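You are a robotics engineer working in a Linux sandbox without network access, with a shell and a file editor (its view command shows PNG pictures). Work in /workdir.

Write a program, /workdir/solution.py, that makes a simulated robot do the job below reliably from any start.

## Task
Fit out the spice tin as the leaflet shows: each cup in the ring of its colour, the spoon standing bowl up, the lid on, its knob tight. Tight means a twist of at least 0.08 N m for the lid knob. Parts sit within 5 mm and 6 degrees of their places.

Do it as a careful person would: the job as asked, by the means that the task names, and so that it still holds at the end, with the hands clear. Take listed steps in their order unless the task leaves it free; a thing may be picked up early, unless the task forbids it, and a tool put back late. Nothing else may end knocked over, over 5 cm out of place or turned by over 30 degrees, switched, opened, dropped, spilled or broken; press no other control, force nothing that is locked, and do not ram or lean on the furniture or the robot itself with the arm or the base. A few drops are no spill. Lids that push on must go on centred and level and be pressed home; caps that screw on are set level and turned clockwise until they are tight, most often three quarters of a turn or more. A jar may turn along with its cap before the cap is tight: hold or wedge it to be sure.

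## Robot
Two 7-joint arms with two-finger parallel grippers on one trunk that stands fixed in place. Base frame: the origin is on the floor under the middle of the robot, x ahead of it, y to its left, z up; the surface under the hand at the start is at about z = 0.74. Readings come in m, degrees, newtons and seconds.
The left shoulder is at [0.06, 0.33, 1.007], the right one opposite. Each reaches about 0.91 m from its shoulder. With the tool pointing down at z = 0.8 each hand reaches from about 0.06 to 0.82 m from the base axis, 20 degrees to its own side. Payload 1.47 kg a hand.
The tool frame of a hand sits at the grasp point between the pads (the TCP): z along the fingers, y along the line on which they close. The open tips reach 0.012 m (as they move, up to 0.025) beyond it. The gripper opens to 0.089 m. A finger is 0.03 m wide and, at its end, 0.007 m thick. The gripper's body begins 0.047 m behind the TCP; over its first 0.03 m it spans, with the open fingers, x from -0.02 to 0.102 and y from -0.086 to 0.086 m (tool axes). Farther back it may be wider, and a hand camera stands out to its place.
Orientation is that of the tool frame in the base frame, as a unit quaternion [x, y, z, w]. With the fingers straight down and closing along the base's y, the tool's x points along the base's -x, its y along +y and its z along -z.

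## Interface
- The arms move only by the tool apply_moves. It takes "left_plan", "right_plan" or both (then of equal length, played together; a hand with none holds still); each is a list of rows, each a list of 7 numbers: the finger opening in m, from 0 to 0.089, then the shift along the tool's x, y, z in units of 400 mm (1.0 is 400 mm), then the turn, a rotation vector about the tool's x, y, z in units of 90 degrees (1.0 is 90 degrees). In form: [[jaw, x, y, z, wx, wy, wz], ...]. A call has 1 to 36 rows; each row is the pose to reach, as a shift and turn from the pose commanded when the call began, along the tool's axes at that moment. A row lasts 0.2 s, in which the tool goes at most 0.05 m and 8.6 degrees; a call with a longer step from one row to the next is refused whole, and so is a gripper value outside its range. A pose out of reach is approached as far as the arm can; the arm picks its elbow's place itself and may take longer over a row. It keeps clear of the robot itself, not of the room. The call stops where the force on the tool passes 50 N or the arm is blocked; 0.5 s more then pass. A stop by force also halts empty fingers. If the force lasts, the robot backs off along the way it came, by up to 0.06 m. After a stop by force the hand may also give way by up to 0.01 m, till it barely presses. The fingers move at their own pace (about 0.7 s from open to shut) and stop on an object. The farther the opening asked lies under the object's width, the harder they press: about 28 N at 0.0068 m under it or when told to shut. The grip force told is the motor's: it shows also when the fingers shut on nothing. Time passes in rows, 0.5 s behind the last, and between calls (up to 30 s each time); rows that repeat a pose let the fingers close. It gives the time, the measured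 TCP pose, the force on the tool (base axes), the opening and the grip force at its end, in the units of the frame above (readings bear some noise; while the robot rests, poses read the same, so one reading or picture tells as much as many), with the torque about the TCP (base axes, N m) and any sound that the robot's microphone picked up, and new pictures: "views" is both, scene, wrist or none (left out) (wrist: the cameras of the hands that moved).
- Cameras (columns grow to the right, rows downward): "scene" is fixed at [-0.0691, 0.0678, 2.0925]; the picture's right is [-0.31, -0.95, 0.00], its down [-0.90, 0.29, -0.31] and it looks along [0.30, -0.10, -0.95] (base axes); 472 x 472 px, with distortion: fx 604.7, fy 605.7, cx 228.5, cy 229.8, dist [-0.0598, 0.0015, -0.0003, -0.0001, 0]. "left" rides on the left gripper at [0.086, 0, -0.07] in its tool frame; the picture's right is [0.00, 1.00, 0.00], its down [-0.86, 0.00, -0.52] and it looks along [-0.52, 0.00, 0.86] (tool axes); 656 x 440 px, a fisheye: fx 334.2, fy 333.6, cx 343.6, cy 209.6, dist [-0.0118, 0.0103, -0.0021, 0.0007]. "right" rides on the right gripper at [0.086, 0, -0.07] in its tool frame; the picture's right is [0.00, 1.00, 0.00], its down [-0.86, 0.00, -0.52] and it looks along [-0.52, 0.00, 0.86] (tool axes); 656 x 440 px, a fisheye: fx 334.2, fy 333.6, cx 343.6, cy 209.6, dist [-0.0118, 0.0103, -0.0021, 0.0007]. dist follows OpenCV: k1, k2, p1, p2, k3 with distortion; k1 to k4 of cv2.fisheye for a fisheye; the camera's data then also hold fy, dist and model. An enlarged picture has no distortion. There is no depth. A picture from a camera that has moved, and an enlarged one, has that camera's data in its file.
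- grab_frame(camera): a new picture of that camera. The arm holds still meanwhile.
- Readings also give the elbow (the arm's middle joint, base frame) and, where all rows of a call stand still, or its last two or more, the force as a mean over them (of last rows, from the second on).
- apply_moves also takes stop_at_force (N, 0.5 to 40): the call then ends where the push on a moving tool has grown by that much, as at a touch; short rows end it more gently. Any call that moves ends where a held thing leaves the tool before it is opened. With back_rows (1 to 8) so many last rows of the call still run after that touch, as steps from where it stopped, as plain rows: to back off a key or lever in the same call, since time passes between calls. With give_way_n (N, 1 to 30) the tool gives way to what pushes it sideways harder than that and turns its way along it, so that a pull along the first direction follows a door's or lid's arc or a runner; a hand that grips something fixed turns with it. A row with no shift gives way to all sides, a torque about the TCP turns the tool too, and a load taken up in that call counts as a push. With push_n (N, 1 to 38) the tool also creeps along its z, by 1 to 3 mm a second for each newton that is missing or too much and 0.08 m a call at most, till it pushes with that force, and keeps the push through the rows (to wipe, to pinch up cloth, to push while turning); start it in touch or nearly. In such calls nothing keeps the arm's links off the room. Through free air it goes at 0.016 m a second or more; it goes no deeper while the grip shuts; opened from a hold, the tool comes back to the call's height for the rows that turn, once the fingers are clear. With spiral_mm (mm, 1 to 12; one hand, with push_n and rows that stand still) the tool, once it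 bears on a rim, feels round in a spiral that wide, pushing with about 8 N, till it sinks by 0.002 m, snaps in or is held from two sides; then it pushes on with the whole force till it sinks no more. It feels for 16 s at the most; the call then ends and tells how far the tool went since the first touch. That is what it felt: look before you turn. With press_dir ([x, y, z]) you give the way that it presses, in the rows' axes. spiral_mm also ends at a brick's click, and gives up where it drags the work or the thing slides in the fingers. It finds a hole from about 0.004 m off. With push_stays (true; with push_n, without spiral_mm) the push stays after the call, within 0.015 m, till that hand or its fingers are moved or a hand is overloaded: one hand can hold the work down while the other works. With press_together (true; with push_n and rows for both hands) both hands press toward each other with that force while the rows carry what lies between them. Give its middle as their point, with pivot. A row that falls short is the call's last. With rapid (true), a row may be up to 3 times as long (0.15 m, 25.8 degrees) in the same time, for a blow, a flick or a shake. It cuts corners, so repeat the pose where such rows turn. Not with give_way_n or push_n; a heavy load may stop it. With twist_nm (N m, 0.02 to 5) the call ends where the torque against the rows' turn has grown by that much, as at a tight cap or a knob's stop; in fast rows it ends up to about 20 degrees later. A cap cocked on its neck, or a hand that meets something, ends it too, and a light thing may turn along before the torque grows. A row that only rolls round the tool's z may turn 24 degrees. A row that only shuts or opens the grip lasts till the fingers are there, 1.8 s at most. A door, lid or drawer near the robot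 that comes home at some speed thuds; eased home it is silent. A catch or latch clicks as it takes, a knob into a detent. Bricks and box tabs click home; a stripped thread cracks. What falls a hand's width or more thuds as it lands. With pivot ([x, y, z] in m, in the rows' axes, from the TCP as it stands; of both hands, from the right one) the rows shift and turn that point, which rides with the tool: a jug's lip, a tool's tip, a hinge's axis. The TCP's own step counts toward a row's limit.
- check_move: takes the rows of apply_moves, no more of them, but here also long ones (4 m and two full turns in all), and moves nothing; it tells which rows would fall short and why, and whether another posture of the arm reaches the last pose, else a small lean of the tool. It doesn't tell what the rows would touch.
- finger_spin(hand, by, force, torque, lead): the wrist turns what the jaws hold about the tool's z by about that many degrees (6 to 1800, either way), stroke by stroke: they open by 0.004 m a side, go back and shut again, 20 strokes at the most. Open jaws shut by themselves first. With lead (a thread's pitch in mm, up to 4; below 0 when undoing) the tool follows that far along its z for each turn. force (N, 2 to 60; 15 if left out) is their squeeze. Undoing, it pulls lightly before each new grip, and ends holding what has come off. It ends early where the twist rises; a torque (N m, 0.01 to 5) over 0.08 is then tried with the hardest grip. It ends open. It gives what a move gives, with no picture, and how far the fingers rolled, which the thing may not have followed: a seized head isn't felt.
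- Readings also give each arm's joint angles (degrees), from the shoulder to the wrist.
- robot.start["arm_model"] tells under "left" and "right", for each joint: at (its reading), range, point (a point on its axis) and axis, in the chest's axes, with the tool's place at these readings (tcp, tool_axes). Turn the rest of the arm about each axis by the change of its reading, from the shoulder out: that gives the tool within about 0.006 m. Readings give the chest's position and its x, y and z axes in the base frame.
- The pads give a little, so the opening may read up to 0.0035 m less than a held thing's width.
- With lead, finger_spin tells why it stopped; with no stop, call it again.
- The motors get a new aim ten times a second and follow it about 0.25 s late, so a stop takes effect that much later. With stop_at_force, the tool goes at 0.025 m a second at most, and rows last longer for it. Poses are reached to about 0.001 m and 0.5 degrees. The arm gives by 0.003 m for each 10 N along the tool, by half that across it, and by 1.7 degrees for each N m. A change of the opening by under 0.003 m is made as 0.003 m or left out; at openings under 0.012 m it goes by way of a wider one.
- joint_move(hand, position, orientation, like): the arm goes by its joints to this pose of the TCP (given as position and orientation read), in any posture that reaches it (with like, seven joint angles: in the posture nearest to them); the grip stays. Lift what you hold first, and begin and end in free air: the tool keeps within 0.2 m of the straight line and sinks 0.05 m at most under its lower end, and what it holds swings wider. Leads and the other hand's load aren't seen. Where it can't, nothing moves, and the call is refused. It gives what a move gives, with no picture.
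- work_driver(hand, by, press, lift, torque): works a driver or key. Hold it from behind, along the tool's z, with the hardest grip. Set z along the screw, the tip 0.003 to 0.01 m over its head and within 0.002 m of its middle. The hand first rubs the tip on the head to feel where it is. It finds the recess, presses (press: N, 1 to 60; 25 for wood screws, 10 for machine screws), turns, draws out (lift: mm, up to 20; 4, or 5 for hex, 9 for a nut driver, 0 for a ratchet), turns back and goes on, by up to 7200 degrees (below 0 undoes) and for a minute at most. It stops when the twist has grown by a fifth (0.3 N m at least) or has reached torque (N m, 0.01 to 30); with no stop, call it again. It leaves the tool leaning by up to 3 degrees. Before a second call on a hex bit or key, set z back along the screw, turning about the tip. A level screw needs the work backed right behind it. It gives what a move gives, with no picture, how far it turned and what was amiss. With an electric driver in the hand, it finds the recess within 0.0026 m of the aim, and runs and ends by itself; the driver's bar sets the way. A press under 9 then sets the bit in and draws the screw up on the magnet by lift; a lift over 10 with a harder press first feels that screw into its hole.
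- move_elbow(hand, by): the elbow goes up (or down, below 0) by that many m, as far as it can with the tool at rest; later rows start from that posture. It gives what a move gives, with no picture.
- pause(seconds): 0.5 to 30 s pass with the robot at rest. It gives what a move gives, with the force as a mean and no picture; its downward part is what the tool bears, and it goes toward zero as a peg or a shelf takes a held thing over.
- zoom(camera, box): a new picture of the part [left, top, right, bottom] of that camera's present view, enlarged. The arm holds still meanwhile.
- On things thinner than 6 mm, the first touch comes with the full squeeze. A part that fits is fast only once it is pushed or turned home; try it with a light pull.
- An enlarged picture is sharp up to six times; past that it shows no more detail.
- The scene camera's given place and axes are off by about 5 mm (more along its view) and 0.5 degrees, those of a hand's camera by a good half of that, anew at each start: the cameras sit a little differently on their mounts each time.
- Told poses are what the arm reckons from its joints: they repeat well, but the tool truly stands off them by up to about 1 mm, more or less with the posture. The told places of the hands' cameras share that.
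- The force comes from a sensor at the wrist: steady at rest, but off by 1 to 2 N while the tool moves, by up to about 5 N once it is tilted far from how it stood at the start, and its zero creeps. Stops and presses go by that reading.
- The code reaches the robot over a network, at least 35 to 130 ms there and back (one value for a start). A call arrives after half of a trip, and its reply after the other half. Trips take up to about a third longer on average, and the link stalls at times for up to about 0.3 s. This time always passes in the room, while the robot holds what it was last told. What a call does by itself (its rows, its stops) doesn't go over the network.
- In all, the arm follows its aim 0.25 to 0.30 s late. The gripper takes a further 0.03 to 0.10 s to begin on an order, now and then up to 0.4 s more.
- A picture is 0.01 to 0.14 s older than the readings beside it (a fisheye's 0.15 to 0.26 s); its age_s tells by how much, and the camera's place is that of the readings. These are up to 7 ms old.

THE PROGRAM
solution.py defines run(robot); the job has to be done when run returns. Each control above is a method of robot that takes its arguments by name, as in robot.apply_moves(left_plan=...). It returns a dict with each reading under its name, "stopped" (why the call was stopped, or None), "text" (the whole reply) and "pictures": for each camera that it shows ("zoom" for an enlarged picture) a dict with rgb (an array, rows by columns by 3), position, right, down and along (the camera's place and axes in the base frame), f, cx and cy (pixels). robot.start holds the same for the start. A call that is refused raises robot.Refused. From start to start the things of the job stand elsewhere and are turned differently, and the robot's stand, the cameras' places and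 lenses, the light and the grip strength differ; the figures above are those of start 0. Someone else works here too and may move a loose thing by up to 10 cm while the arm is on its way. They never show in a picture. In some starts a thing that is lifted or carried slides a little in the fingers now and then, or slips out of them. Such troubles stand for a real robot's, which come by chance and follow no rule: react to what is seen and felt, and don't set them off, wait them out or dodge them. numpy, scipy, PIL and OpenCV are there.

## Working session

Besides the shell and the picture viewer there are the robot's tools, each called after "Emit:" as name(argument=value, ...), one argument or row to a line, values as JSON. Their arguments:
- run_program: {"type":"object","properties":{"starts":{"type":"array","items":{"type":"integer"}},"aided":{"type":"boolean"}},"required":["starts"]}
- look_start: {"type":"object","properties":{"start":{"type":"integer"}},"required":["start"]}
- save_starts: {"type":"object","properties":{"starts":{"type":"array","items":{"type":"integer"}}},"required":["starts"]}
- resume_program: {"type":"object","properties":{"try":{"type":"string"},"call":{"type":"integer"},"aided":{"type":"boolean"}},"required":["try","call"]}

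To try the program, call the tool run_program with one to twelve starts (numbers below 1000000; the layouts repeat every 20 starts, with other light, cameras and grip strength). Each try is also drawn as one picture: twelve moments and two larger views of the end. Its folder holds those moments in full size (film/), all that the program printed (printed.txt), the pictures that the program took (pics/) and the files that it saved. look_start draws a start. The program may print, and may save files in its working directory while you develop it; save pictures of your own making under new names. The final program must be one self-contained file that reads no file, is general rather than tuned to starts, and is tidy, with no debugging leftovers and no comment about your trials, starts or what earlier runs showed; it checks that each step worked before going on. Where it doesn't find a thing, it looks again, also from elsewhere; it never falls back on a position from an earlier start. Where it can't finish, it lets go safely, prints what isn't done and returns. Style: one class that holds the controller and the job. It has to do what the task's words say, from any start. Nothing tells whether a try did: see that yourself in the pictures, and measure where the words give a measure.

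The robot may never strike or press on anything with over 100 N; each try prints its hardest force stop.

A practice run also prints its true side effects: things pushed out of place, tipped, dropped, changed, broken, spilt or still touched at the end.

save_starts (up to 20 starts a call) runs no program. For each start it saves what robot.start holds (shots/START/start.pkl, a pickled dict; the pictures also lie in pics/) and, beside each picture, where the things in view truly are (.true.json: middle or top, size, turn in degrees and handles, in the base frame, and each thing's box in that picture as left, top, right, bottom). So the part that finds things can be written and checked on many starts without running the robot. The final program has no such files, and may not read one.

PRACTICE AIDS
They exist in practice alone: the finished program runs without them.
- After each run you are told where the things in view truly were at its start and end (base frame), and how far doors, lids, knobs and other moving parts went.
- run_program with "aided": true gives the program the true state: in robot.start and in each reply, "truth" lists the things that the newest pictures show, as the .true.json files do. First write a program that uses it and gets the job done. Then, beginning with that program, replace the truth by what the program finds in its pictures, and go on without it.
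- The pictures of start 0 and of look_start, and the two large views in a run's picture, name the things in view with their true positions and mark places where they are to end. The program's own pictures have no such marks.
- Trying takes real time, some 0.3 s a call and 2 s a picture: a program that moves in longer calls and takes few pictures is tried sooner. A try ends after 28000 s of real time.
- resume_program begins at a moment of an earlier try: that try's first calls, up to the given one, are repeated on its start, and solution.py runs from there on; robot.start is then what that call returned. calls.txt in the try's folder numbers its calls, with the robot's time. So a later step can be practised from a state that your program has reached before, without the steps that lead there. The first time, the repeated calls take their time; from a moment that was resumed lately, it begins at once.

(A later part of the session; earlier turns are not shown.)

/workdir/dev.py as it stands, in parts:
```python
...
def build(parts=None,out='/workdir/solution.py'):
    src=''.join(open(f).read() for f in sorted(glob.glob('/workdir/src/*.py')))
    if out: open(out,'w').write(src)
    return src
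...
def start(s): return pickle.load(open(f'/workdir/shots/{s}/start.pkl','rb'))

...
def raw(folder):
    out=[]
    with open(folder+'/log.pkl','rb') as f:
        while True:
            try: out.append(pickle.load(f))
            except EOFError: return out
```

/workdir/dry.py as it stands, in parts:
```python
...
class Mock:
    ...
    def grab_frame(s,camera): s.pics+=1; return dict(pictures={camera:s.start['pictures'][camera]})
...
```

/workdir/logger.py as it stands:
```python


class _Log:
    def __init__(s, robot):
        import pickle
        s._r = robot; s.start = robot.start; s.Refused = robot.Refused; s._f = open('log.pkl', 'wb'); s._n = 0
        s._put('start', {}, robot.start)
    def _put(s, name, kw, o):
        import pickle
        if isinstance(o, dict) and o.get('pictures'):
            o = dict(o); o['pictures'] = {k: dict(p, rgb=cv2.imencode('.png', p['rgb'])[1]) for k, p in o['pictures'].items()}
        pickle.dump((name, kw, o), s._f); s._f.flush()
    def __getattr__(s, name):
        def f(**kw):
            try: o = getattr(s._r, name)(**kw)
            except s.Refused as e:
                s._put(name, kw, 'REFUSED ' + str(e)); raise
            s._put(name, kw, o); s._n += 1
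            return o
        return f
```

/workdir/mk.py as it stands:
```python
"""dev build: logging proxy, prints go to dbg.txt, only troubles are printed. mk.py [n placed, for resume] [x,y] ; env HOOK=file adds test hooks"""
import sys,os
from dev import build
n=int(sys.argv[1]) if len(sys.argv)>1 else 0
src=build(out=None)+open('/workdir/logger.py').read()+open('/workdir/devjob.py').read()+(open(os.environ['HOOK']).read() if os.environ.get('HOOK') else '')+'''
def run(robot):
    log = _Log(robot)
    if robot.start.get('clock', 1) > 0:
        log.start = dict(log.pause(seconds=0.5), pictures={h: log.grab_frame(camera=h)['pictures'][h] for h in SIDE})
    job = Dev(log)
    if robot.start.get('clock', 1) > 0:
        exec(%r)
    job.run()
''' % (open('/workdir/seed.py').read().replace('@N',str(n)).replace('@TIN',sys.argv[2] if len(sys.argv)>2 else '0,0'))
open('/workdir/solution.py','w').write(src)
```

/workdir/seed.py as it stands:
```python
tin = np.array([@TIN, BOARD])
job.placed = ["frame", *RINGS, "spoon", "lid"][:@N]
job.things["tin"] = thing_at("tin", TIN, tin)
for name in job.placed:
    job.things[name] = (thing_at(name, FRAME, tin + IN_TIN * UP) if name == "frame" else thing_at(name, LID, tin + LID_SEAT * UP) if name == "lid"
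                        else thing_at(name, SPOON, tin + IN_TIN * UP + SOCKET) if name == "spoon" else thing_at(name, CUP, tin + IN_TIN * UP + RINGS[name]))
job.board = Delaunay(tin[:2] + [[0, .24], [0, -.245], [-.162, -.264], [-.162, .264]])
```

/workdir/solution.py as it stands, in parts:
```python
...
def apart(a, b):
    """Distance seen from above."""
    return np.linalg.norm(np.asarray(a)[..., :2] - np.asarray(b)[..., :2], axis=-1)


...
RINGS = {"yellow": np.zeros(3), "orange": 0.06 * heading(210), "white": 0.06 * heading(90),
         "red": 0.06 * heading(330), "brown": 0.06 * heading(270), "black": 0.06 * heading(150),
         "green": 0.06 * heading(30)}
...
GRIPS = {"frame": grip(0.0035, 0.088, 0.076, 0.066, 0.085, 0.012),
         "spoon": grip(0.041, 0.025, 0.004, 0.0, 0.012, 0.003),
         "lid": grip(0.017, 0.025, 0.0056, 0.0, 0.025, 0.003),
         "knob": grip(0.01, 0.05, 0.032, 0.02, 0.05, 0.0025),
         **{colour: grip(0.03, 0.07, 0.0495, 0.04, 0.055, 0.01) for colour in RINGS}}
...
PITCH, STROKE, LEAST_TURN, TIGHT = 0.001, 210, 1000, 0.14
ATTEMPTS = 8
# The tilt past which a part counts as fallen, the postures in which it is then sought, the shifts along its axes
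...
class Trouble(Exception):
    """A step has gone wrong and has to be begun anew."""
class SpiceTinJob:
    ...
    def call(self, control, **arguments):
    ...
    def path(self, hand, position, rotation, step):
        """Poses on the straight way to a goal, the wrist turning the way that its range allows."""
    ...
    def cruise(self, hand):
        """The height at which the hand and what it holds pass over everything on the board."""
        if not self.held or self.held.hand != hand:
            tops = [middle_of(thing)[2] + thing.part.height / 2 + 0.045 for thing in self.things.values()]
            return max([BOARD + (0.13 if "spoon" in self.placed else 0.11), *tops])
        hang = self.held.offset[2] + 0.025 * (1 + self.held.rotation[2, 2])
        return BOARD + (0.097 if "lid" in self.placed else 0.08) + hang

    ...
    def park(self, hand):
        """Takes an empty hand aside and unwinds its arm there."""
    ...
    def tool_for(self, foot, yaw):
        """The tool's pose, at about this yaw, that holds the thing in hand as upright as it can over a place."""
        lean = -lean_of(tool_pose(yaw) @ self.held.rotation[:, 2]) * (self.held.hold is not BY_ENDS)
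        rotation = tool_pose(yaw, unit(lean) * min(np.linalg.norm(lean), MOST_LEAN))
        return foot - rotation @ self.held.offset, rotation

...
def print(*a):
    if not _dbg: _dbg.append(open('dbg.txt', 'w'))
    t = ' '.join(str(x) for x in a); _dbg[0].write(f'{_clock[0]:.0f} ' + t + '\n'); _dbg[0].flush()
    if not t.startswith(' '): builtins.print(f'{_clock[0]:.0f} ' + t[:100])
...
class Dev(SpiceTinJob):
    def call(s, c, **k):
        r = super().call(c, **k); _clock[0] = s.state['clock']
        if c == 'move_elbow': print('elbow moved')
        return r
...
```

Emit:
run_program(
  starts=[247,248,249,250,251,252,253,254,255,256,257,258],
  aided=true,
)

```text
start 247: the program ran to its end; ended at 476 s after 294 calls; force stops 0; side effects: none; picture: runs/044_start247/film.png
truly, at the start (base frame, m): cup frame middle [0.578, 0.157, 0.757], turned 87.0 degrees; turmeric cup middle [0.414, -0.329, 0.771], turned 122.0 degrees; chilli cup middle [0.444, -0.022, 0.771], turned -90.0 degrees; cardamom cup middle [0.439, -0.443, 0.771], turned 105.0 degrees; salt cup middle [0.417, 0.191, 0.771], turned 140.0 degrees; peppercorn cup middle [0.409, -0.112, 0.771], turned 162.0 degrees; masala cup middle [0.425, 0.071, 0.771], turned -11.0 degrees; clove cup middle [0.406, -0.208, 0.771], turned -149.0 degrees; spice spoon middle [0.511, -0.235, 0.777], turned -90.0 degrees; spice tin lid middle [0.606, -0.355, 0.763], turned -90.0 degrees; lid knob middle [0.511, 0.018, 0.763], turned -90.0 degrees; spice board middle [0.556, -0.11, 0.751], turned -90.0 degrees; spice tin middle [0.606, -0.11, 0.78], turned -90.0 degrees
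truly, at the end (base frame, m): cup frame middle [0.609, -0.109, 0.76], turned -89.0 degrees; turmeric cup middle [0.608, -0.108, 0.774], turned 122.0 degrees; chilli cup middle [0.661, -0.138, 0.774], turned -59.0 degrees; cardamom cup middle [0.66, -0.079, 0.774], turned 105.0 degrees; salt cup middle [0.608, -0.049, 0.774], turned 140.0 degrees; peppercorn cup middle [0.557, -0.08, 0.774], turned 164.0 degrees; masala cup middle [0.556, -0.139, 0.774], turned -12.0 degrees; clove cup middle [0.609, -0.168, 0.774], turned -149.0 degrees; spice spoon middle [0.572, -0.175, 0.78], turned -90.0 degrees; spice tin lid middle [0.608, -0.11, 0.813], turned -88.0 degrees; lid knob middle [0.608, -0.11, 0.829], turned 100.0 degrees
476 The spice tin is fitted out.

start 248: the program ran to its end; ended at 495 s after 291 calls; force stops 0; side effects: none; picture: runs/044_start248/film.png
truly, at the start (base frame, m): cup frame middle [0.506, 0.23, 0.757], turned -90.0 degrees; turmeric cup middle [0.314, -0.19, 0.771], turned 178.0 degrees; chilli cup middle [0.344, 0.078, 0.771], turned -90.0 degrees; cardamom cup middle [0.365, -0.257, 0.771], turned -178.0 degrees; salt cup middle [0.357, 0.279, 0.771], turned 35.0 degrees; peppercorn cup middle [0.344, -0.01, 0.771], turned -90.0 degrees; masala cup middle [0.313, 0.157, 0.771], turned 107.0 degrees; clove cup middle [0.325, -0.109, 0.771], turned 126.0 degrees; spice spoon middle [0.411, -0.135, 0.777], turned -90.0 degrees; spice tin lid middle [0.506, -0.255, 0.763], turned -90.0 degrees; lid knob middle [0.411, 0.118, 0.763], turned -90.0 degrees; yellow napkin middle [0.626, 0.515, 0.756], its own corners [[0.667, 0.55, 0.741], [0.71, 0.447, 0.75], [0.633, 0.386, 0.741], [0.494, 0.622, 0.741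]], 34% lying open; spice tin middle [0.506, -0.01, 0.78], turned -90.0 degrees; spice board middle [0.456, -0.01, 0.751], turned -90.0 degrees
truly, at the end (base frame, m): cup frame middle [0.508, -0.009, 0.76], turned -91.0 degrees; turmeric cup middle [0.508, -0.01, 0.774], turned 178.0 degrees; chilli cup middle [0.56, -0.039, 0.774], turned -61.0 degrees; cardamom cup middle [0.561, 0.021, 0.774], turned -178.0 degrees; salt cup middle [0.509, 0.051, 0.774], turned 35.0 degrees; peppercorn cup middle [0.456, 0.022, 0.774], turned -90.0 degrees; masala cup middle [0.457, -0.039, 0.774], turned 151.0 degrees; clove cup middle [0.508, -0.069, 0.774], turned 125.0 degrees; spice spoon middle [0.47, -0.074, 0.78], turned -91.0 degrees; spice tin lid middle [0.508, -0.01, 0.813], turned -90.0 degrees; lid knob middle [0.508, -0.01, 0.829], turned 56.0 degrees; yellow napkin middle [0.626, 0.515, 0.756], its own corners [[0.667, 0.55, 0.741], [0.71, 0.447, 0.75], [0.633, 0.386, 0.741], [0.494, 0.622, 0.741]], 34% lying open
495 The spice tin is fitted out.

start 249: the program ran to its end; ended at 488 s after 293 calls; force stops 0; side effects: none; picture: runs/044_start249/film.png
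truly, at the start (base frame, m): cup frame middle [0.506, 0.23, 0.757], turned -90.0 degrees; turmeric cup middle [0.344, -0.186, 0.771], turned -90.0 degrees; chilli cup middle [0.338, 0.063, 0.771], turned 93.0 degrees; cardamom cup middle [0.329, -0.309, 0.771], turned -180.0 degrees; salt cup middle [0.374, 0.264, 0.771], turned 73.0 degrees; peppercorn cup middle [0.347, -0.024, 0.771], turned -102.0 degrees; masala cup middle [0.291, 0.231, 0.769], turned 7.0 degrees; clove cup middle [0.344, -0.098, 0.771], turned -90.0 degrees; spice spoon middle [0.411, -0.135, 0.777], turned -90.0 degrees; spice tin lid middle [0.506, -0.255, 0.763], turned -90.0 degrees; lid knob middle [0.411, 0.118, 0.763], turned -90.0 degrees; spice tin middle [0.506, -0.01, 0.78], turned -90.0 degrees; spice board middle [0.456, -0.01, 0.751], turned -90.0 degrees
truly, at the end (base frame, m): cup frame middle [0.507, -0.011, 0.76], turned -90.0 degrees; turmeric cup middle [0.507, -0.012, 0.774], turned -90.0 degrees; chilli cup middle [0.558, -0.042, 0.774], turned 107.0 degrees; cardamom cup middle [0.56, 0.019, 0.774], turned -180.0 degrees; salt cup middle [0.508, 0.049, 0.774], turned 74.0 degrees; peppercorn cup middle [0.454, 0.019, 0.774], turned -103.0 degrees; masala cup middle [0.454, -0.041, 0.774], turned 6.0 degrees; clove cup middle [0.507, -0.07, 0.774], turned -106.0 degrees; spice spoon middle [0.468, -0.077, 0.78], turned -90.0 degrees; spice tin lid middle [0.507, -0.011, 0.813], turned -89.0 degrees; lid knob middle [0.507, -0.011, 0.829], turned 54.0 degrees; yellow napkin middle [0.626, 0.515, 0.756], its own corners [[0.667, 0.55, 0.741], [0.71, 0.447, 0.75], [0.633, 0.386, 0.741], [0.494, 0.622, 0.741]], 34% lying open
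488 The spice tin is fitted out.

start 250: the program ran to its end; ended at 467 s after 290 calls; force stops 0; side effects: none; picture: runs/044_start250/film.png
truly, at the start (base frame, m): cup frame middle [0.555, 0.154, 0.757], turned 92.0 degrees; turmeric cup middle [0.37, -0.297, 0.771], turned -91.0 degrees; chilli cup middle [0.365, -0.026, 0.771], turned -92.0 degrees; cardamom cup middle [0.385, -0.394, 0.771], turned 31.0 degrees; salt cup middle [0.393, 0.168, 0.771], turned 31.0 degrees; peppercorn cup middle [0.394, -0.11, 0.771], turned -90.0 degrees; masala cup middle [0.357, 0.059, 0.771], turned -15.0 degrees; clove cup middle [0.394, -0.198, 0.771], turned -90.0 degrees; spice spoon middle [0.461, -0.235, 0.777], turned -90.0 degrees; spice tin lid middle [0.556, -0.355, 0.763], turned -90.0 degrees; lid knob middle [0.461, 0.018, 0.763], turned -90.0 degrees; spice tin middle [0.556, -0.11, 0.78], turned -90.0 degrees; spice board middle [0.506, -0.11, 0.751], turned -90.0 degrees
truly, at the end (base frame, m): cup frame middle [0.559, -0.11, 0.76], turned -89.0 degrees; turmeric cup middle [0.559, -0.111, 0.774], turned -91.0 degrees; chilli cup middle [0.611, -0.14, 0.774], turned -92.0 degrees; cardamom cup middle [0.611, -0.079, 0.774], turned 32.0 degrees; salt cup middle [0.559, -0.049, 0.774], turned 31.0 degrees; peppercorn cup middle [0.507, -0.08, 0.774], turned -90.0 degrees; masala cup middle [0.507, -0.14, 0.774], turned -45.0 degrees; clove cup middle [0.559, -0.169, 0.774], turned -105.0 degrees; spice spoon middle [0.522, -0.177, 0.78], turned -90.0 degrees; spice tin lid middle [0.558, -0.11, 0.813], turned -89.0 degrees; lid knob middle [0.558, -0.11, 0.829], turned 102.0 degrees
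467 The spice tin is fitted out.

start 251: the program ran to its end; ended at 627 s after 379 calls; force stops 0; side effects: none; picture: runs/044_start251/film.png
truly, at the start (base frame, m): cup frame middle [0.556, 0.18, 0.757], turned -90.0 degrees; turmeric cup middle [0.394, -0.236, 0.771], turned -90.0 degrees; chilli cup middle [0.352, 0.074, 0.771], turned -104.0 degrees; cardamom cup middle [0.411, -0.338, 0.771], turned 116.0 degrees; salt cup middle [0.393, 0.275, 0.771], turned -15.0 degrees; peppercorn cup middle [0.364, -0.048, 0.771], turned -60.0 degrees; masala cup middle [0.432, 0.183, 0.771], turned 96.0 degrees; clove cup middle [0.362, -0.155, 0.771], turned 46.0 degrees; spice spoon middle [0.461, -0.185, 0.777], turned -90.0 degrees; spice tin lid middle [0.556, -0.305, 0.763], turned -90.0 degrees; lid knob middle [0.461, 0.068, 0.763], turned -90.0 degrees; spice tin middle [0.556, -0.06, 0.78], turned -90.0 degrees; spice board middle [0.506, -0.06, 0.751], turned -90.0 degrees
truly, at the end (base frame, m): cup frame middle [0.558, -0.061, 0.76], turned -89.0 degrees; turmeric cup middle [0.558, -0.061, 0.774], turned -90.0 degrees; chilli cup middle [0.61, -0.09, 0.774], turned -103.0 degrees; salt cup middle [0.558, -0.001, 0.774], turned -14.0 degrees; peppercorn cup middle [0.507, -0.032, 0.774], turned -60.0 degrees; masala cup middle [0.506, -0.091, 0.774], turned 75.0 degrees; clove cup middle [0.559, -0.12, 0.774], turned 47.0 degrees; spice spoon middle [0.521, -0.127, 0.78], turned -90.0 degrees; spice tin lid middle [0.558, -0.059, 0.813], turned -88.0 degrees; lid knob middle [0.558, -0.059, 0.829], turned 108.0 degrees
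123 Step 'orange': the right arm was stopped: stopped in row 4 (right hand): the held thing left the too
173 Step 'orange': orange is not where it should be.
231 Step 'orange': the right arm was stopped: stopped in row 2 (right hand): the held thing left the too
627 The spice tin is fitted out.

start 252: the program ran to its end; ended at 501 s after 298 calls; force stops 0; side effects: none; picture: runs/044_start252/film.png
truly, at the start (base frame, m): cup frame middle [0.606, 0.23, 0.757], turned -90.0 degrees; turmeric cup middle [0.39, -0.213, 0.769], turned -68.0 degrees; chilli cup middle [0.428, 0.101, 0.771], turned -6.0 degrees; cardamom cup middle [0.42, -0.322, 0.771], turned -38.0 degrees; salt cup middle [0.43, 0.331, 0.771], turned 162.0 degrees; peppercorn cup middle [0.452, 0.018, 0.771], turned 27.0 degrees; masala cup middle [0.444, 0.166, 0.771], turned -90.0 degrees; clove cup middle [0.444, -0.098, 0.771], turned -90.0 degrees; spice spoon middle [0.511, -0.135, 0.777], turned -90.0 degrees; spice tin lid middle [0.606, -0.255, 0.763], turned -90.0 degrees; lid knob middle [0.511, 0.118, 0.763], turned -90.0 degrees; spice board middle [0.556, -0.01, 0.751], turned -90.0 degrees; spice tin middle [0.606, -0.01, 0.78], turned -90.0 degrees
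truly, at the end (base frame, m): cup frame middle [0.608, -0.011, 0.76], turned -90.0 degrees; turmeric cup middle [0.607, -0.012, 0.774], turned -67.0 degrees; chilli cup middle [0.659, -0.041, 0.774], turned -6.0 degrees; cardamom cup middle [0.659, 0.019, 0.774], turned -39.0 degrees; salt cup middle [0.608, 0.048, 0.774], turned 163.0 degrees; peppercorn cup middle [0.556, 0.018, 0.774], turned 27.0 degrees; masala cup middle [0.555, -0.042, 0.774], turned -121.0 degrees; clove cup middle [0.608, -0.07, 0.774], turned -105.0 degrees; spice spoon middle [0.57, -0.078, 0.78], turned -90.0 degrees; spice tin lid middle [0.608, -0.01, 0.813], turned -90.0 degrees; lid knob middle [0.608, -0.01, 0.829], turned 60.0 degrees
501 The spice tin is fitted out.

start 253: the program ran to its end; ended at 572 s after 327 calls; force stops 0; side effects: none; picture: runs/044_start253/film.png
truly, at the start (base frame, m): cup frame middle [0.556, 0.28, 0.757], turned -90.0 degrees; turmeric cup middle [0.394, -0.136, 0.771], turned -90.0 degrees; chilli cup middle [0.394, 0.128, 0.771], turned -90.0 degrees; cardamom cup middle [0.373, -0.219, 0.771], turned 147.0 degrees; salt cup middle [0.373, 0.33, 0.771], turned -18.0 degrees; peppercorn cup middle [0.394, 0.04, 0.771], turned -90.0 degrees; masala cup middle [0.382, 0.242, 0.771], turned -156.0 degrees; clove cup middle [0.394, -0.048, 0.771], turned -90.0 degrees; spice spoon middle [0.461, -0.085, 0.777], turned -90.0 degrees; spice tin lid middle [0.552, -0.234, 0.763], turned -94.0 degrees; lid knob middle [0.461, 0.168, 0.763], turned -90.0 degrees; spice board middle [0.506, 0.04, 0.751], turned -90.0 degrees; spice tin middle [0.556, 0.04, 0.78], turned -90.0 degrees; yellow napkin middle [0.676,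 0.565, 0.756], its own corners [[0.716, 0.6, 0.741], [0.76, 0.497, 0.75], [0.682, 0.436, 0.741], [0.543, 0.673, 0.741]], 34% lying open
truly, at the end (base frame, m): cup frame middle [0.558, 0.042, 0.76], turned -90.0 degrees; turmeric cup middle [0.557, 0.042, 0.774], turned -90.0 degrees; chilli cup middle [0.61, 0.012, 0.774], turned -60.0 degrees; cardamom cup middle [0.61, 0.072, 0.774], turned 142.0 degrees; salt cup middle [0.557, 0.102, 0.774], turned -17.0 degrees; peppercorn cup middle [0.506, 0.071, 0.774], turned -90.0 degrees; masala cup middle [0.505, 0.012, 0.774], turned -157.0 degrees; clove cup middle [0.557, -0.017, 0.774], turned -105.0 degrees; spice spoon middle [0.52, -0.025, 0.78], turned -90.0 degrees; spice tin lid middle [0.557, 0.039, 0.813], turned -91.0 degrees; lid knob middle [0.557, 0.039, 0.829], turned 69.0 degrees
281 Step 'green': the left arm was stopped: stopped in row 2 (left hand): the held thing left the tool; 
572 The spice tin is fitted out.

start 254: the program ran to its end; ended at 750 s after 422 calls; force stops 0; side effects: none; picture: runs/044_start254/film.png
truly, at the start (base frame, m): cup frame middle [0.556, 0.18, 0.757], turned -90.0 degrees; turmeric cup middle [0.383, -0.402, 0.771], turned -102.0 degrees; chilli cup middle [0.361, 0.198, 0.771], turned -83.0 degrees; cardamom cup middle [0.394, -0.324, 0.771], turned -90.0 degrees; salt cup middle [0.39, 0.281, 0.771], turned -149.0 degrees; peppercorn cup middle [0.394, -0.06, 0.771], turned -90.0 degrees; masala cup middle [0.363, 0.125, 0.771], turned 24.0 degrees; clove cup middle [0.379, -0.221, 0.771], turned 86.0 degrees; spice spoon middle [0.461, -0.185, 0.777], turned -90.0 degrees; spice tin lid middle [0.556, -0.305, 0.763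], turned -90.0 degrees; lid knob middle [0.461, 0.068, 0.763], turned -90.0 degrees; spice board middle [0.506, -0.06, 0.751], turned -90.0 degrees; spice tin middle [0.556, -0.06, 0.78], turned -90.0 degrees
truly, at the end (base frame, m): cup frame middle [0.558, -0.059, 0.76], turned -89.0 degrees; turmeric cup middle [0.557, -0.059, 0.774], turned -104.0 degrees; chilli cup middle [0.609, -0.088, 0.774], turned -82.0 degrees; cardamom cup middle [0.61, -0.028, 0.774], turned -91.0 degrees; salt cup middle [0.557, 0.001, 0.774], turned -149.0 degrees; peppercorn cup middle [0.505, -0.03, 0.774], turned -90.0 degrees; masala cup middle [0.505, -0.09, 0.774], turned 14.0 degrees; clove cup middle [0.558, -0.118, 0.774], turned 72.0 degrees; spice spoon middle [0.521, -0.126, 0.78], turned -90.0 degrees; spice tin lid middle [0.558, -0.06, 0.813], turned -88.0 degrees; lid knob middle [0.558, -0.06, 0.829], turned 103.0 degrees
215 Step 'brown': the right arm was stopped: stopped in row 2 (right hand): the held thing left the tool
323 Step 'green': the right arm was stopped: stopped in row 5 (right hand): the held thing left the tool
472 Step 'knob': the right arm was stopped: stopped in row 5 (right hand): the held thing left the tool;
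578 set down knob [0.455 0.065 0.749]
590 early touch knob 0.0036
750 The spice tin is fitted out.

start 255: the program ran to its end; ended at 579 s after 363 calls; force stops 0; side effects: none; picture: runs/044_start255/film.png
truly, at the start (base frame, m): cup frame middle [0.506, 0.13, 0.757], turned -90.0 degrees; turmeric cup middle [0.344, -0.286, 0.771], turned -90.0 degrees; chilli cup middle [0.327, -0.033, 0.771], turned 52.0 degrees; cardamom cup middle [0.29, -0.379, 0.768], turned 25.0 degrees; salt cup middle [0.306, 0.208, 0.771], turned 171.0 degrees; peppercorn cup middle [0.344, -0.11, 0.771], turned -90.0 degrees; masala cup middle [0.292, 0.068, 0.769], turned 102.0 degrees; clove cup middle [0.326, -0.192, 0.771], turned 42.0 degrees; spice spoon middle [0.411, -0.235, 0.777], turned -90.0 degrees; spice tin lid middle [0.506, -0.355, 0.763], turned -90.0 degrees; lid knob middle [0.375, 0.08, 0.763], turned 110.0 degrees; spice tin middle [0.506, -0.11, 0.78], turned -90.0 degrees; spice board middle [0.456, -0.11, 0.751], turned -90.0 degrees; yellow napkin middle [0.626, 0.415, 0.756], its own corners [[0.666, 0.45, 0.741], [0.71, 0.347, 0.75], [0.632, 0.286, 0.741], [0.493, 0.523, 0.741]], 34% lying open
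truly, at the end (base frame, m): cup frame middle [0.508, -0.109, 0.76], turned -90.0 degrees; turmeric cup middle [0.508, -0.109, 0.774], turned -81.0 degrees; chilli cup middle [0.559, -0.138, 0.774], turned 67.0 degrees; cardamom cup middle [0.561, -0.079, 0.774], turned -80.0 degrees; salt cup middle [0.508, -0.049, 0.774], turned 171.0 degrees; peppercorn cup middle [0.456, -0.079, 0.774], turned -90.0 degrees; masala cup middle [0.456, -0.139, 0.774], turned 103.0 degrees; clove cup middle [0.508, -0.168, 0.774], turned 42.0 degrees; spice spoon middle [0.47, -0.175, 0.78], turned -90.0 degrees; spice tin lid middle [0.508, -0.109, 0.813], turned -86.0 degrees; lid knob middle [0.508, -0.109, 0.829], turned -65.0 degrees; yellow napkin middle [0.626, 0.415, 0.756], its own corners [[0.666, 0.45, 0.741], [0.71, 0.347, 0.75], [0.632, 0.286, 0.741], [0.493, 0.523, 0.741]], 34% lying open
92 Step 'yellow': yellow is not where it should be.
308 set down green [ 0.33  -0.215  0.749]
579 The spice tin is fitted out.

start 256: the program ran to its end; ended at 562 s after 330 calls; force stops 0; side effects: none; picture: runs/044_start256/film.png
truly, at the start (base frame, m): cup frame middle [0.444, 0.197, 0.757], turned 6.0 degrees; turmeric cup middle [0.294, -0.338, 0.771], turned -4.0 degrees; chilli cup middle [0.294, 0.078, 0.771], turned -90.0 degrees; cardamom cup middle [0.317, -0.224, 0.771], turned 178.0 degrees; salt cup middle [0.239, 0.241, 0.768], turned -127.0 degrees; peppercorn cup middle [0.261, -0.021, 0.771], turned -123.0 degrees; masala cup middle [0.294, 0.166, 0.771], turned -90.0 degrees; clove cup middle [0.253, -0.115, 0.771], turned 117.0 degrees; spice spoon middle [0.361, -0.135, 0.777], turned -90.0 degrees; spice tin lid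 middle [0.456, -0.255, 0.763], turned -90.0 degrees; lid knob middle [0.26, 0.339, 0.763], turned 153.0 degrees; spice tin middle [0.456, -0.01, 0.78], turned -90.0 degrees; spice board middle [0.406, -0.01, 0.751], turned -90.0 degrees; spice tin leaflet middle [0.714, -0.12, 0.873], turned -99.0 degrees; yellow napkin middle [0.576, 0.515, 0.756], its own corners [[0.617, 0.55, 0.741], [0.66, 0.447, 0.75], [0.583, 0.386, 0.741], [0.444, 0.622, 0.741]], 34% lying open
truly, at the end (base frame, m): cup frame middle [0.457, -0.009, 0.76], turned -91.0 degrees; turmeric cup middle [0.456, -0.009, 0.774], turned -4.0 degrees; chilli cup middle [0.509, -0.04, 0.774], turned -91.0 degrees; cardamom cup middle [0.51, 0.02, 0.774], turned 163.0 degrees; salt cup middle [0.458, 0.05, 0.774], turned -70.0 degrees; peppercorn cup middle [0.405, 0.023, 0.774], turned -93.0 degrees; masala cup middle [0.405, -0.039, 0.774], turned -106.0 degrees; clove cup middle [0.456, -0.069, 0.774], turned 115.0 degrees; spice spoon middle [0.417, -0.075, 0.78], turned -90.0 degrees; spice tin lid middle [0.457, -0.011, 0.813], turned -87.0 degrees; lid knob middle [0.457, -0.011, 0.829], turned -34.0 degrees; yellow napkin middle [0.576, 0.515, 0.756], its own corners [[0.617, 0.55, 0.741], [0.66, 0.447, 0.75], [0.583, 0.386, 0.741], [0.444, 0.622, 0.741]], 34% lying open
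277 Step 'green': the left arm was stopped: stopped in row 2 (left hand): the held thing left the tool; 
562 The spice tin is fitted out.

start 257: the program ran to its end; ended at 484 s after 287 calls; force stops 0; side effects: none; picture: runs/044_start257/film.png
truly, at the start (base frame, m): cup frame middle [0.556, 0.18, 0.757], turned -90.0 degrees; turmeric cup middle [0.394, -0.236, 0.771], turned -90.0 degrees; chilli cup middle [0.394, 0.028, 0.771], turned -90.0 degrees; cardamom cup middle [0.409, -0.358, 0.771], turned 127.0 degrees; salt cup middle [0.423, 0.208, 0.771], turned -5.0 degrees; peppercorn cup middle [0.394, -0.06, 0.771], turned -90.0 degrees; masala cup middle [0.394, 0.116, 0.771], turned -90.0 degrees; clove cup middle [0.353, -0.14, 0.771], turned 180.0 degrees; spice spoon middle [0.461, -0.185, 0.777], turned -90.0 degrees; spice tin lid middle [0.556, -0.305, 0.763], turned -90.0 degrees; lid knob middle [0.461, 0.068, 0.763], turned -90.0 degrees; spice tin middle [0.556, -0.06, 0.78], turned -90.0 degrees; spice board middle [0.506, -0.06, 0.751], turned -90.0 degrees
truly, at the end (base frame, m): cup frame middle [0.558, -0.061, 0.76], turned -91.0 degrees; turmeric cup middle [0.558, -0.062, 0.774], turned -90.0 degrees; chilli cup middle [0.609, -0.091, 0.774], turned -60.0 degrees; cardamom cup middle [0.611, -0.031, 0.774], turned 126.0 degrees; salt cup middle [0.559, -0.001, 0.774], turned -5.0 degrees; peppercorn cup middle [0.507, -0.031, 0.774], turned -90.0 degrees; masala cup middle [0.504, -0.091, 0.774], turned -107.0 degrees; clove cup middle [0.557, -0.12, 0.774], turned 179.0 degrees; spice spoon middle [0.519, -0.127, 0.78], turned -90.0 degrees; spice tin lid middle [0.558, -0.059, 0.813],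 turned -88.0 degrees; lid knob middle [0.558, -0.059, 0.829], turned 106.0 degrees
484 The spice tin is fitted out.

start 258: the program ran to its end; ended at 529 s after 314 calls; force stops 0; side effects: none; picture: runs/044_start258/film.png
truly, at the start (base frame, m): cup frame middle [0.506, 0.13, 0.757], turned -90.0 degrees; turmeric cup middle [0.333, -0.245, 0.771], turned -156.0 degrees; chilli cup middle [0.344, -0.022, 0.771], turned -90.0 degrees; cardamom cup middle [0.31, -0.426, 0.771], turned 75.0 degrees; salt cup middle [0.375, 0.189, 0.771], turned 49.0 degrees; peppercorn cup middle [0.344, -0.11, 0.771], turned -90.0 degrees; masala cup middle [0.344, 0.066, 0.771], turned -90.0 degrees; clove cup middle [0.341, -0.354, 0.771], turned -167.0 degrees; spice spoon middle [0.411, -0.235, 0.777], turned -90.0 degrees; spice tin lid middle [0.506, -0.355, 0.763], turned -90.0 degrees; lid knob middle [0.411, 0.018, 0.763], turned -90.0 degrees; spice tin middle [0.506, -0.11, 0.78], turned -90.0 degrees; spice board middle [0.456, -0.11, 0.751], turned -90.0 degrees; yellow napkin middle [0.626, 0.415, 0.756], its own corners [[0.666, 0.45, 0.741], [0.71, 0.347, 0.75], [0.632, 0.286, 0.741], [0.493, 0.523, 0.741]], 34% lying open
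truly, at the end (base frame, m): cup frame middle [0.508, -0.109, 0.76], turned -89.0 degrees; turmeric cup middle [0.507, -0.11, 0.774], turned -156.0 degrees; chilli cup middle [0.559, -0.138, 0.774], turned -94.0 degrees; cardamom cup middle [0.56, -0.078, 0.774], turned 76.0 degrees; salt cup middle [0.507, -0.049, 0.774], turned 49.0 degrees; peppercorn cup middle [0.456, -0.08, 0.774], turned -90.0 degrees; masala cup middle [0.455, -0.14, 0.774], turned -105.0 degrees; clove cup middle [0.508, -0.169, 0.774], turned -168.0 degrees; spice spoon middle [0.471, -0.175, 0.78], turned -90.0 degrees; spice tin lid middle [0.508, -0.11, 0.813], turned -89.0 degrees; lid knob middle [0.508, -0.11, 0.829], turned 107.0 degrees; yellow napkin middle [0.626, 0.415, 0.756], its own corners [[0.666, 0.45, 0.741], [0.71, 0.347, 0.75], [0.632, 0.286, 0.741], [0.493, 0.523, 0.741]], 34% lying open
180 Step 'red': red is not where it should be.
529 The spice tin is fitted out.
```

```bash
cd /workdir && python3 -c "from dev import *; build()" && cp solution.py final_v5.py && grep -h tight runs/044_*/dbg.txt | tr '\n' ' '; python3 t13.py runs/017_* runs/019_* runs/020_* runs/024_* runs/044_* > slips.txt; python3 - <<'E'
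import re,collections
c=collections.defaultdict(lambda:[0,0,0])
for l in open('/workdir/slips.txt'):
    for e in l[4:].split('; '):
        k=e.split('/')[0].strip(); k=k if k in('spoon','lid','knob','cup') else 'cups'
        c[k][0]+=1; c[k][1]+='SLID' in e; c[k][2]+='LOST' in e
print(dict(c))
E
grep -o "spoon/[^;]*SLID[^;]*" slips.txt; grep -c LOST slips.txt; wc -l slips.txt
```

```text
467    tight 1423 0.15 486    tight 1421 0.15 478    tight 1422 0.28 457    tight 1423 0.15 618    tight 1426 0.15 492    tight 1420 0.15 563    tight 1422 0.15 740    tight 1427 0.32 556    tight 1295 0.0 570    tight 1430 0.15 553    tight 1423 0.23 474    tight 1425 0.23 520    tight 1424 0.15 {'cup': [61, 7, 1], 'cups': [424, 7, 20], 'spoon': [53, 1, 0], 'lid': [54, 5, 0], 'knob': [53, 6, 1]}
spoon/r 4.2 26N SLID[ 1.  0. 12.] t1 @254
13
60 slips.txt
```

```bash
cd /workdir && python3 - <<'E'
from dev import *
for r in ('044_start249','044_start254','044_start256','044_start247'):
    L=[(n,k,o) for n,k,o in raw('runs/'+r) if n=='apply_moves' and isinstance(o,dict)]
    i=max(i for i,(n,k,o) in enumerate(L) if k.get('twist_nm'))
    h='left' if 'left_plan' in L[i][1] else 'right'
    print(r,[(round(k[h+'_plan'][-1][6]*90),round(o[h+'_moment'][2],3),round(o[h+'_gripper_force'])) for n,k,o in L[i-1:i+14] if h+'_plan' in k], L[i][2]['stopped'][:150])
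E
grep -i "knob\|went" runs/044_start254/*.txt | grep -v "dbg\|calls" | head -5 | cut -c1-300; ls runs/044_start254; cat hook_drop.py
```

```text
044_start249 [(0, -0.01, 28), (210, -0.01, 28), (0, 0.0, 0), (-161, 0.0, 0), (0, 0.01, 0), (0, 0.0, 28), (0, 0.01, 28), (3, 0.09, 28), (3, 0.1, 28), (3, 0.11, 28), (3, 0.13, 28), (3, 0.14, 28), (3, 0.13, 28), (3, 0.15, 28), (3, 0.13, 28)] stopped in row 17 (left hand): the torque grew by the amount asked; the commanded pose is now the measured one
044_start254 [(0, -0.01, 28), (210, -0.09, 28), (0, -0.01, 0), (-167, -0.02, 0), (0, -0.01, 0), (0, 0.01, 26), (0, -0.03, 26), (3, 0.09, 26), (3, 0.11, 26), (3, 0.12, 26), (3, 0.13, 25), (3, 0.13, 26), (3, 0.31, 25), (0, -0.01, 0), (0, -0.02, 0)] stopped in row 19 (right hand): the torque grew by the amount asked; the commanded pose is now the measured one
044_start256 [(0, -0.03, 28), (210, -0.06, 28), (0, -0.01, 0), (-163, -0.02, 0), (0, -0.02, 0), (0, -0.02, 28), (0, -0.03, 28), (3, 0.1, 28), (3, 0.11, 28), (3, 0.11, 28), (3, 0.21, 28), (0, -0.03, 0), (0, -0.03, 0), (0, -0.01, 0), (114, -0.02, 0)] stopped in row 18 (left hand): the torque grew by the amount asked; the commanded pose is now the measured one
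044_start247 [(0, 0.02, 21), (210, 0.03, 21), (0, 0.03, 0), (-162, 0.03, 0), (0, 0.02, 0), (0, 0.02, 20), (0, 0.04, 20), (3, 0.11, 21), (3, 0.11, 20), (3, 0.14, 20), (3, 0.15, 20), (3, 0.16, 20), (3, 0.17, 20), (0, 0.02, 0), (0, 0.01, 0)] stopped in row 18 (right hand): the torque grew by the amount asked; the commanded pose is now the measured one
runs/044_start254/printed.txt:472 Step 'knob': the right arm was stopped: stopped in row 5 (right hand): the held thing left the tool;
runs/044_start254/printed.txt:578 set down knob [0.455 0.065 0.749]
runs/044_start254/printed.txt:590 early touch knob 0.0036
calls.txt
dbg.txt
film
film.png
log.pkl
pics
printed.txt
solution.py

import random
class Dev(Dev):
    dropped = ()
    WHAT = list(RINGS)
    def bring(s, foot, yaw, aim, play=0.0):
        name, hand = s.held.name, s.held.hand
        if not s.dropped:
            random.seed(str(s.robot.start['left_position']) + str(s.robot.start['pictures']['left']['f'])); s.dropped = list(RINGS)[:random.randrange(5)] + ['frame']
        if name in s.WHAT and name not in s.dropped and not play:
            s.dropped.append(name)
            position, rotation = s.tool_for(foot, yaw)
            poses = s.path(hand, np.array([*position[:2], s.cruise(hand)]), rotation, 0.035)[:30]
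            rows = s.rows(hand, poses + poses[-1:] * 2)
            k = random.randrange(len(poses) // 3, len(poses))
            for r in rows[k:]: r[0] = GRIPS[name].opening
            s.jaw[hand] = GRIPS[name].opening; s.held = None
            s.call('apply_moves', **{hand + '_plan': rows})
            o = s.call('pause', seconds=2)
            key = dict(yellow='turmeric', orange='masala', white='salt', red='chilli', brown='clove', black='pepper', green='cardamom').get(name, name)
            t = next((t for t in o.get('truth', []) if key in t['name']), None)
            tin = s.things['tin'].position
            print('DROP', name, k, len(poses), t and (t['centre'], t['tilt'], round(float(apart(t['centre'], tin)), 3)))
            s.fallen = t is None or t['tilt'] > 25
            raise Trouble('test drop')
        return super().bring(foot, yaw, aim, play)
    def survey(s, due):
        super().survey(due)
        if getattr(s, 'fallen', 0): raise SystemExit
    def run(s):
        try: super().run()
        except SystemExit: pass
    def put_spoon(s): raise SystemExit
```

```bash
cd /workdir && cat > hook_drop2.py <<'E'

import random
class Dev(Dev):
    dropped = ()
    WHAT = @WHAT
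    def bring(s, foot, yaw, aim, play=0.0):
        name, hand = s.held.name, s.held.hand
        if name in s.WHAT and name not in s.dropped and not play:
            random.seed(name + str(s.robot.start['left_position']) + str(s.robot.start['pictures']['left']['f']))
            s.dropped += (name,)
            position, rotation = s.tool_for(foot, yaw)
            poses = s.path(hand, np.array([*position[:2], s.cruise(hand)]), rotation, 0.035)[:20]
            rows = s.rows(hand, poses + poses[-1:] * 2)
            k = random.randrange(len(poses) // 5, len(poses) * 4 // 5)
            rows = rows[:k + 3]
            for r in rows[k:]: r[0] = GRIPS[name].opening
            s.jaw[hand] = GRIPS[name].opening; s.held = None
            s.call('apply_moves', **{hand + '_plan': rows})
            s.park(hand); o = s.robot.grab_frame(camera='scene')
            t = next((t for t in o.get('truth', []) if {'lid': 'tin lid'}.get(name, name) in t['name']), None)
            print('DROP', name, k, len(poses), t and (t['centre'], t['tilt'], round(float(apart(t['centre'], s.things['tin'].position)), 3)))
            raise Trouble('test drop')
        return super().bring(foot, yaw, aim, play)
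    def attempt(s, name, step):
        if name in RINGS or name == 'spoon':
            s.skipped = getattr(s, 'skipped', []) + [name]; s.placed = [n for n in s.placed if n not in RINGS]
            return True
        s.placed = [n for n in s.placed if n not in RINGS]
        return name != @STOP and super().attempt(name, step)
E
sed "s/@WHAT/['frame','lid']/; s/@STOP/'knob'/" hook_drop2.py > h.py; HOOK=h.py python3 mk.py; sed -i "s/^ATTEMPTS = 8/ATTEMPTS = 3/" solution.py
```

```text
(no output)
```

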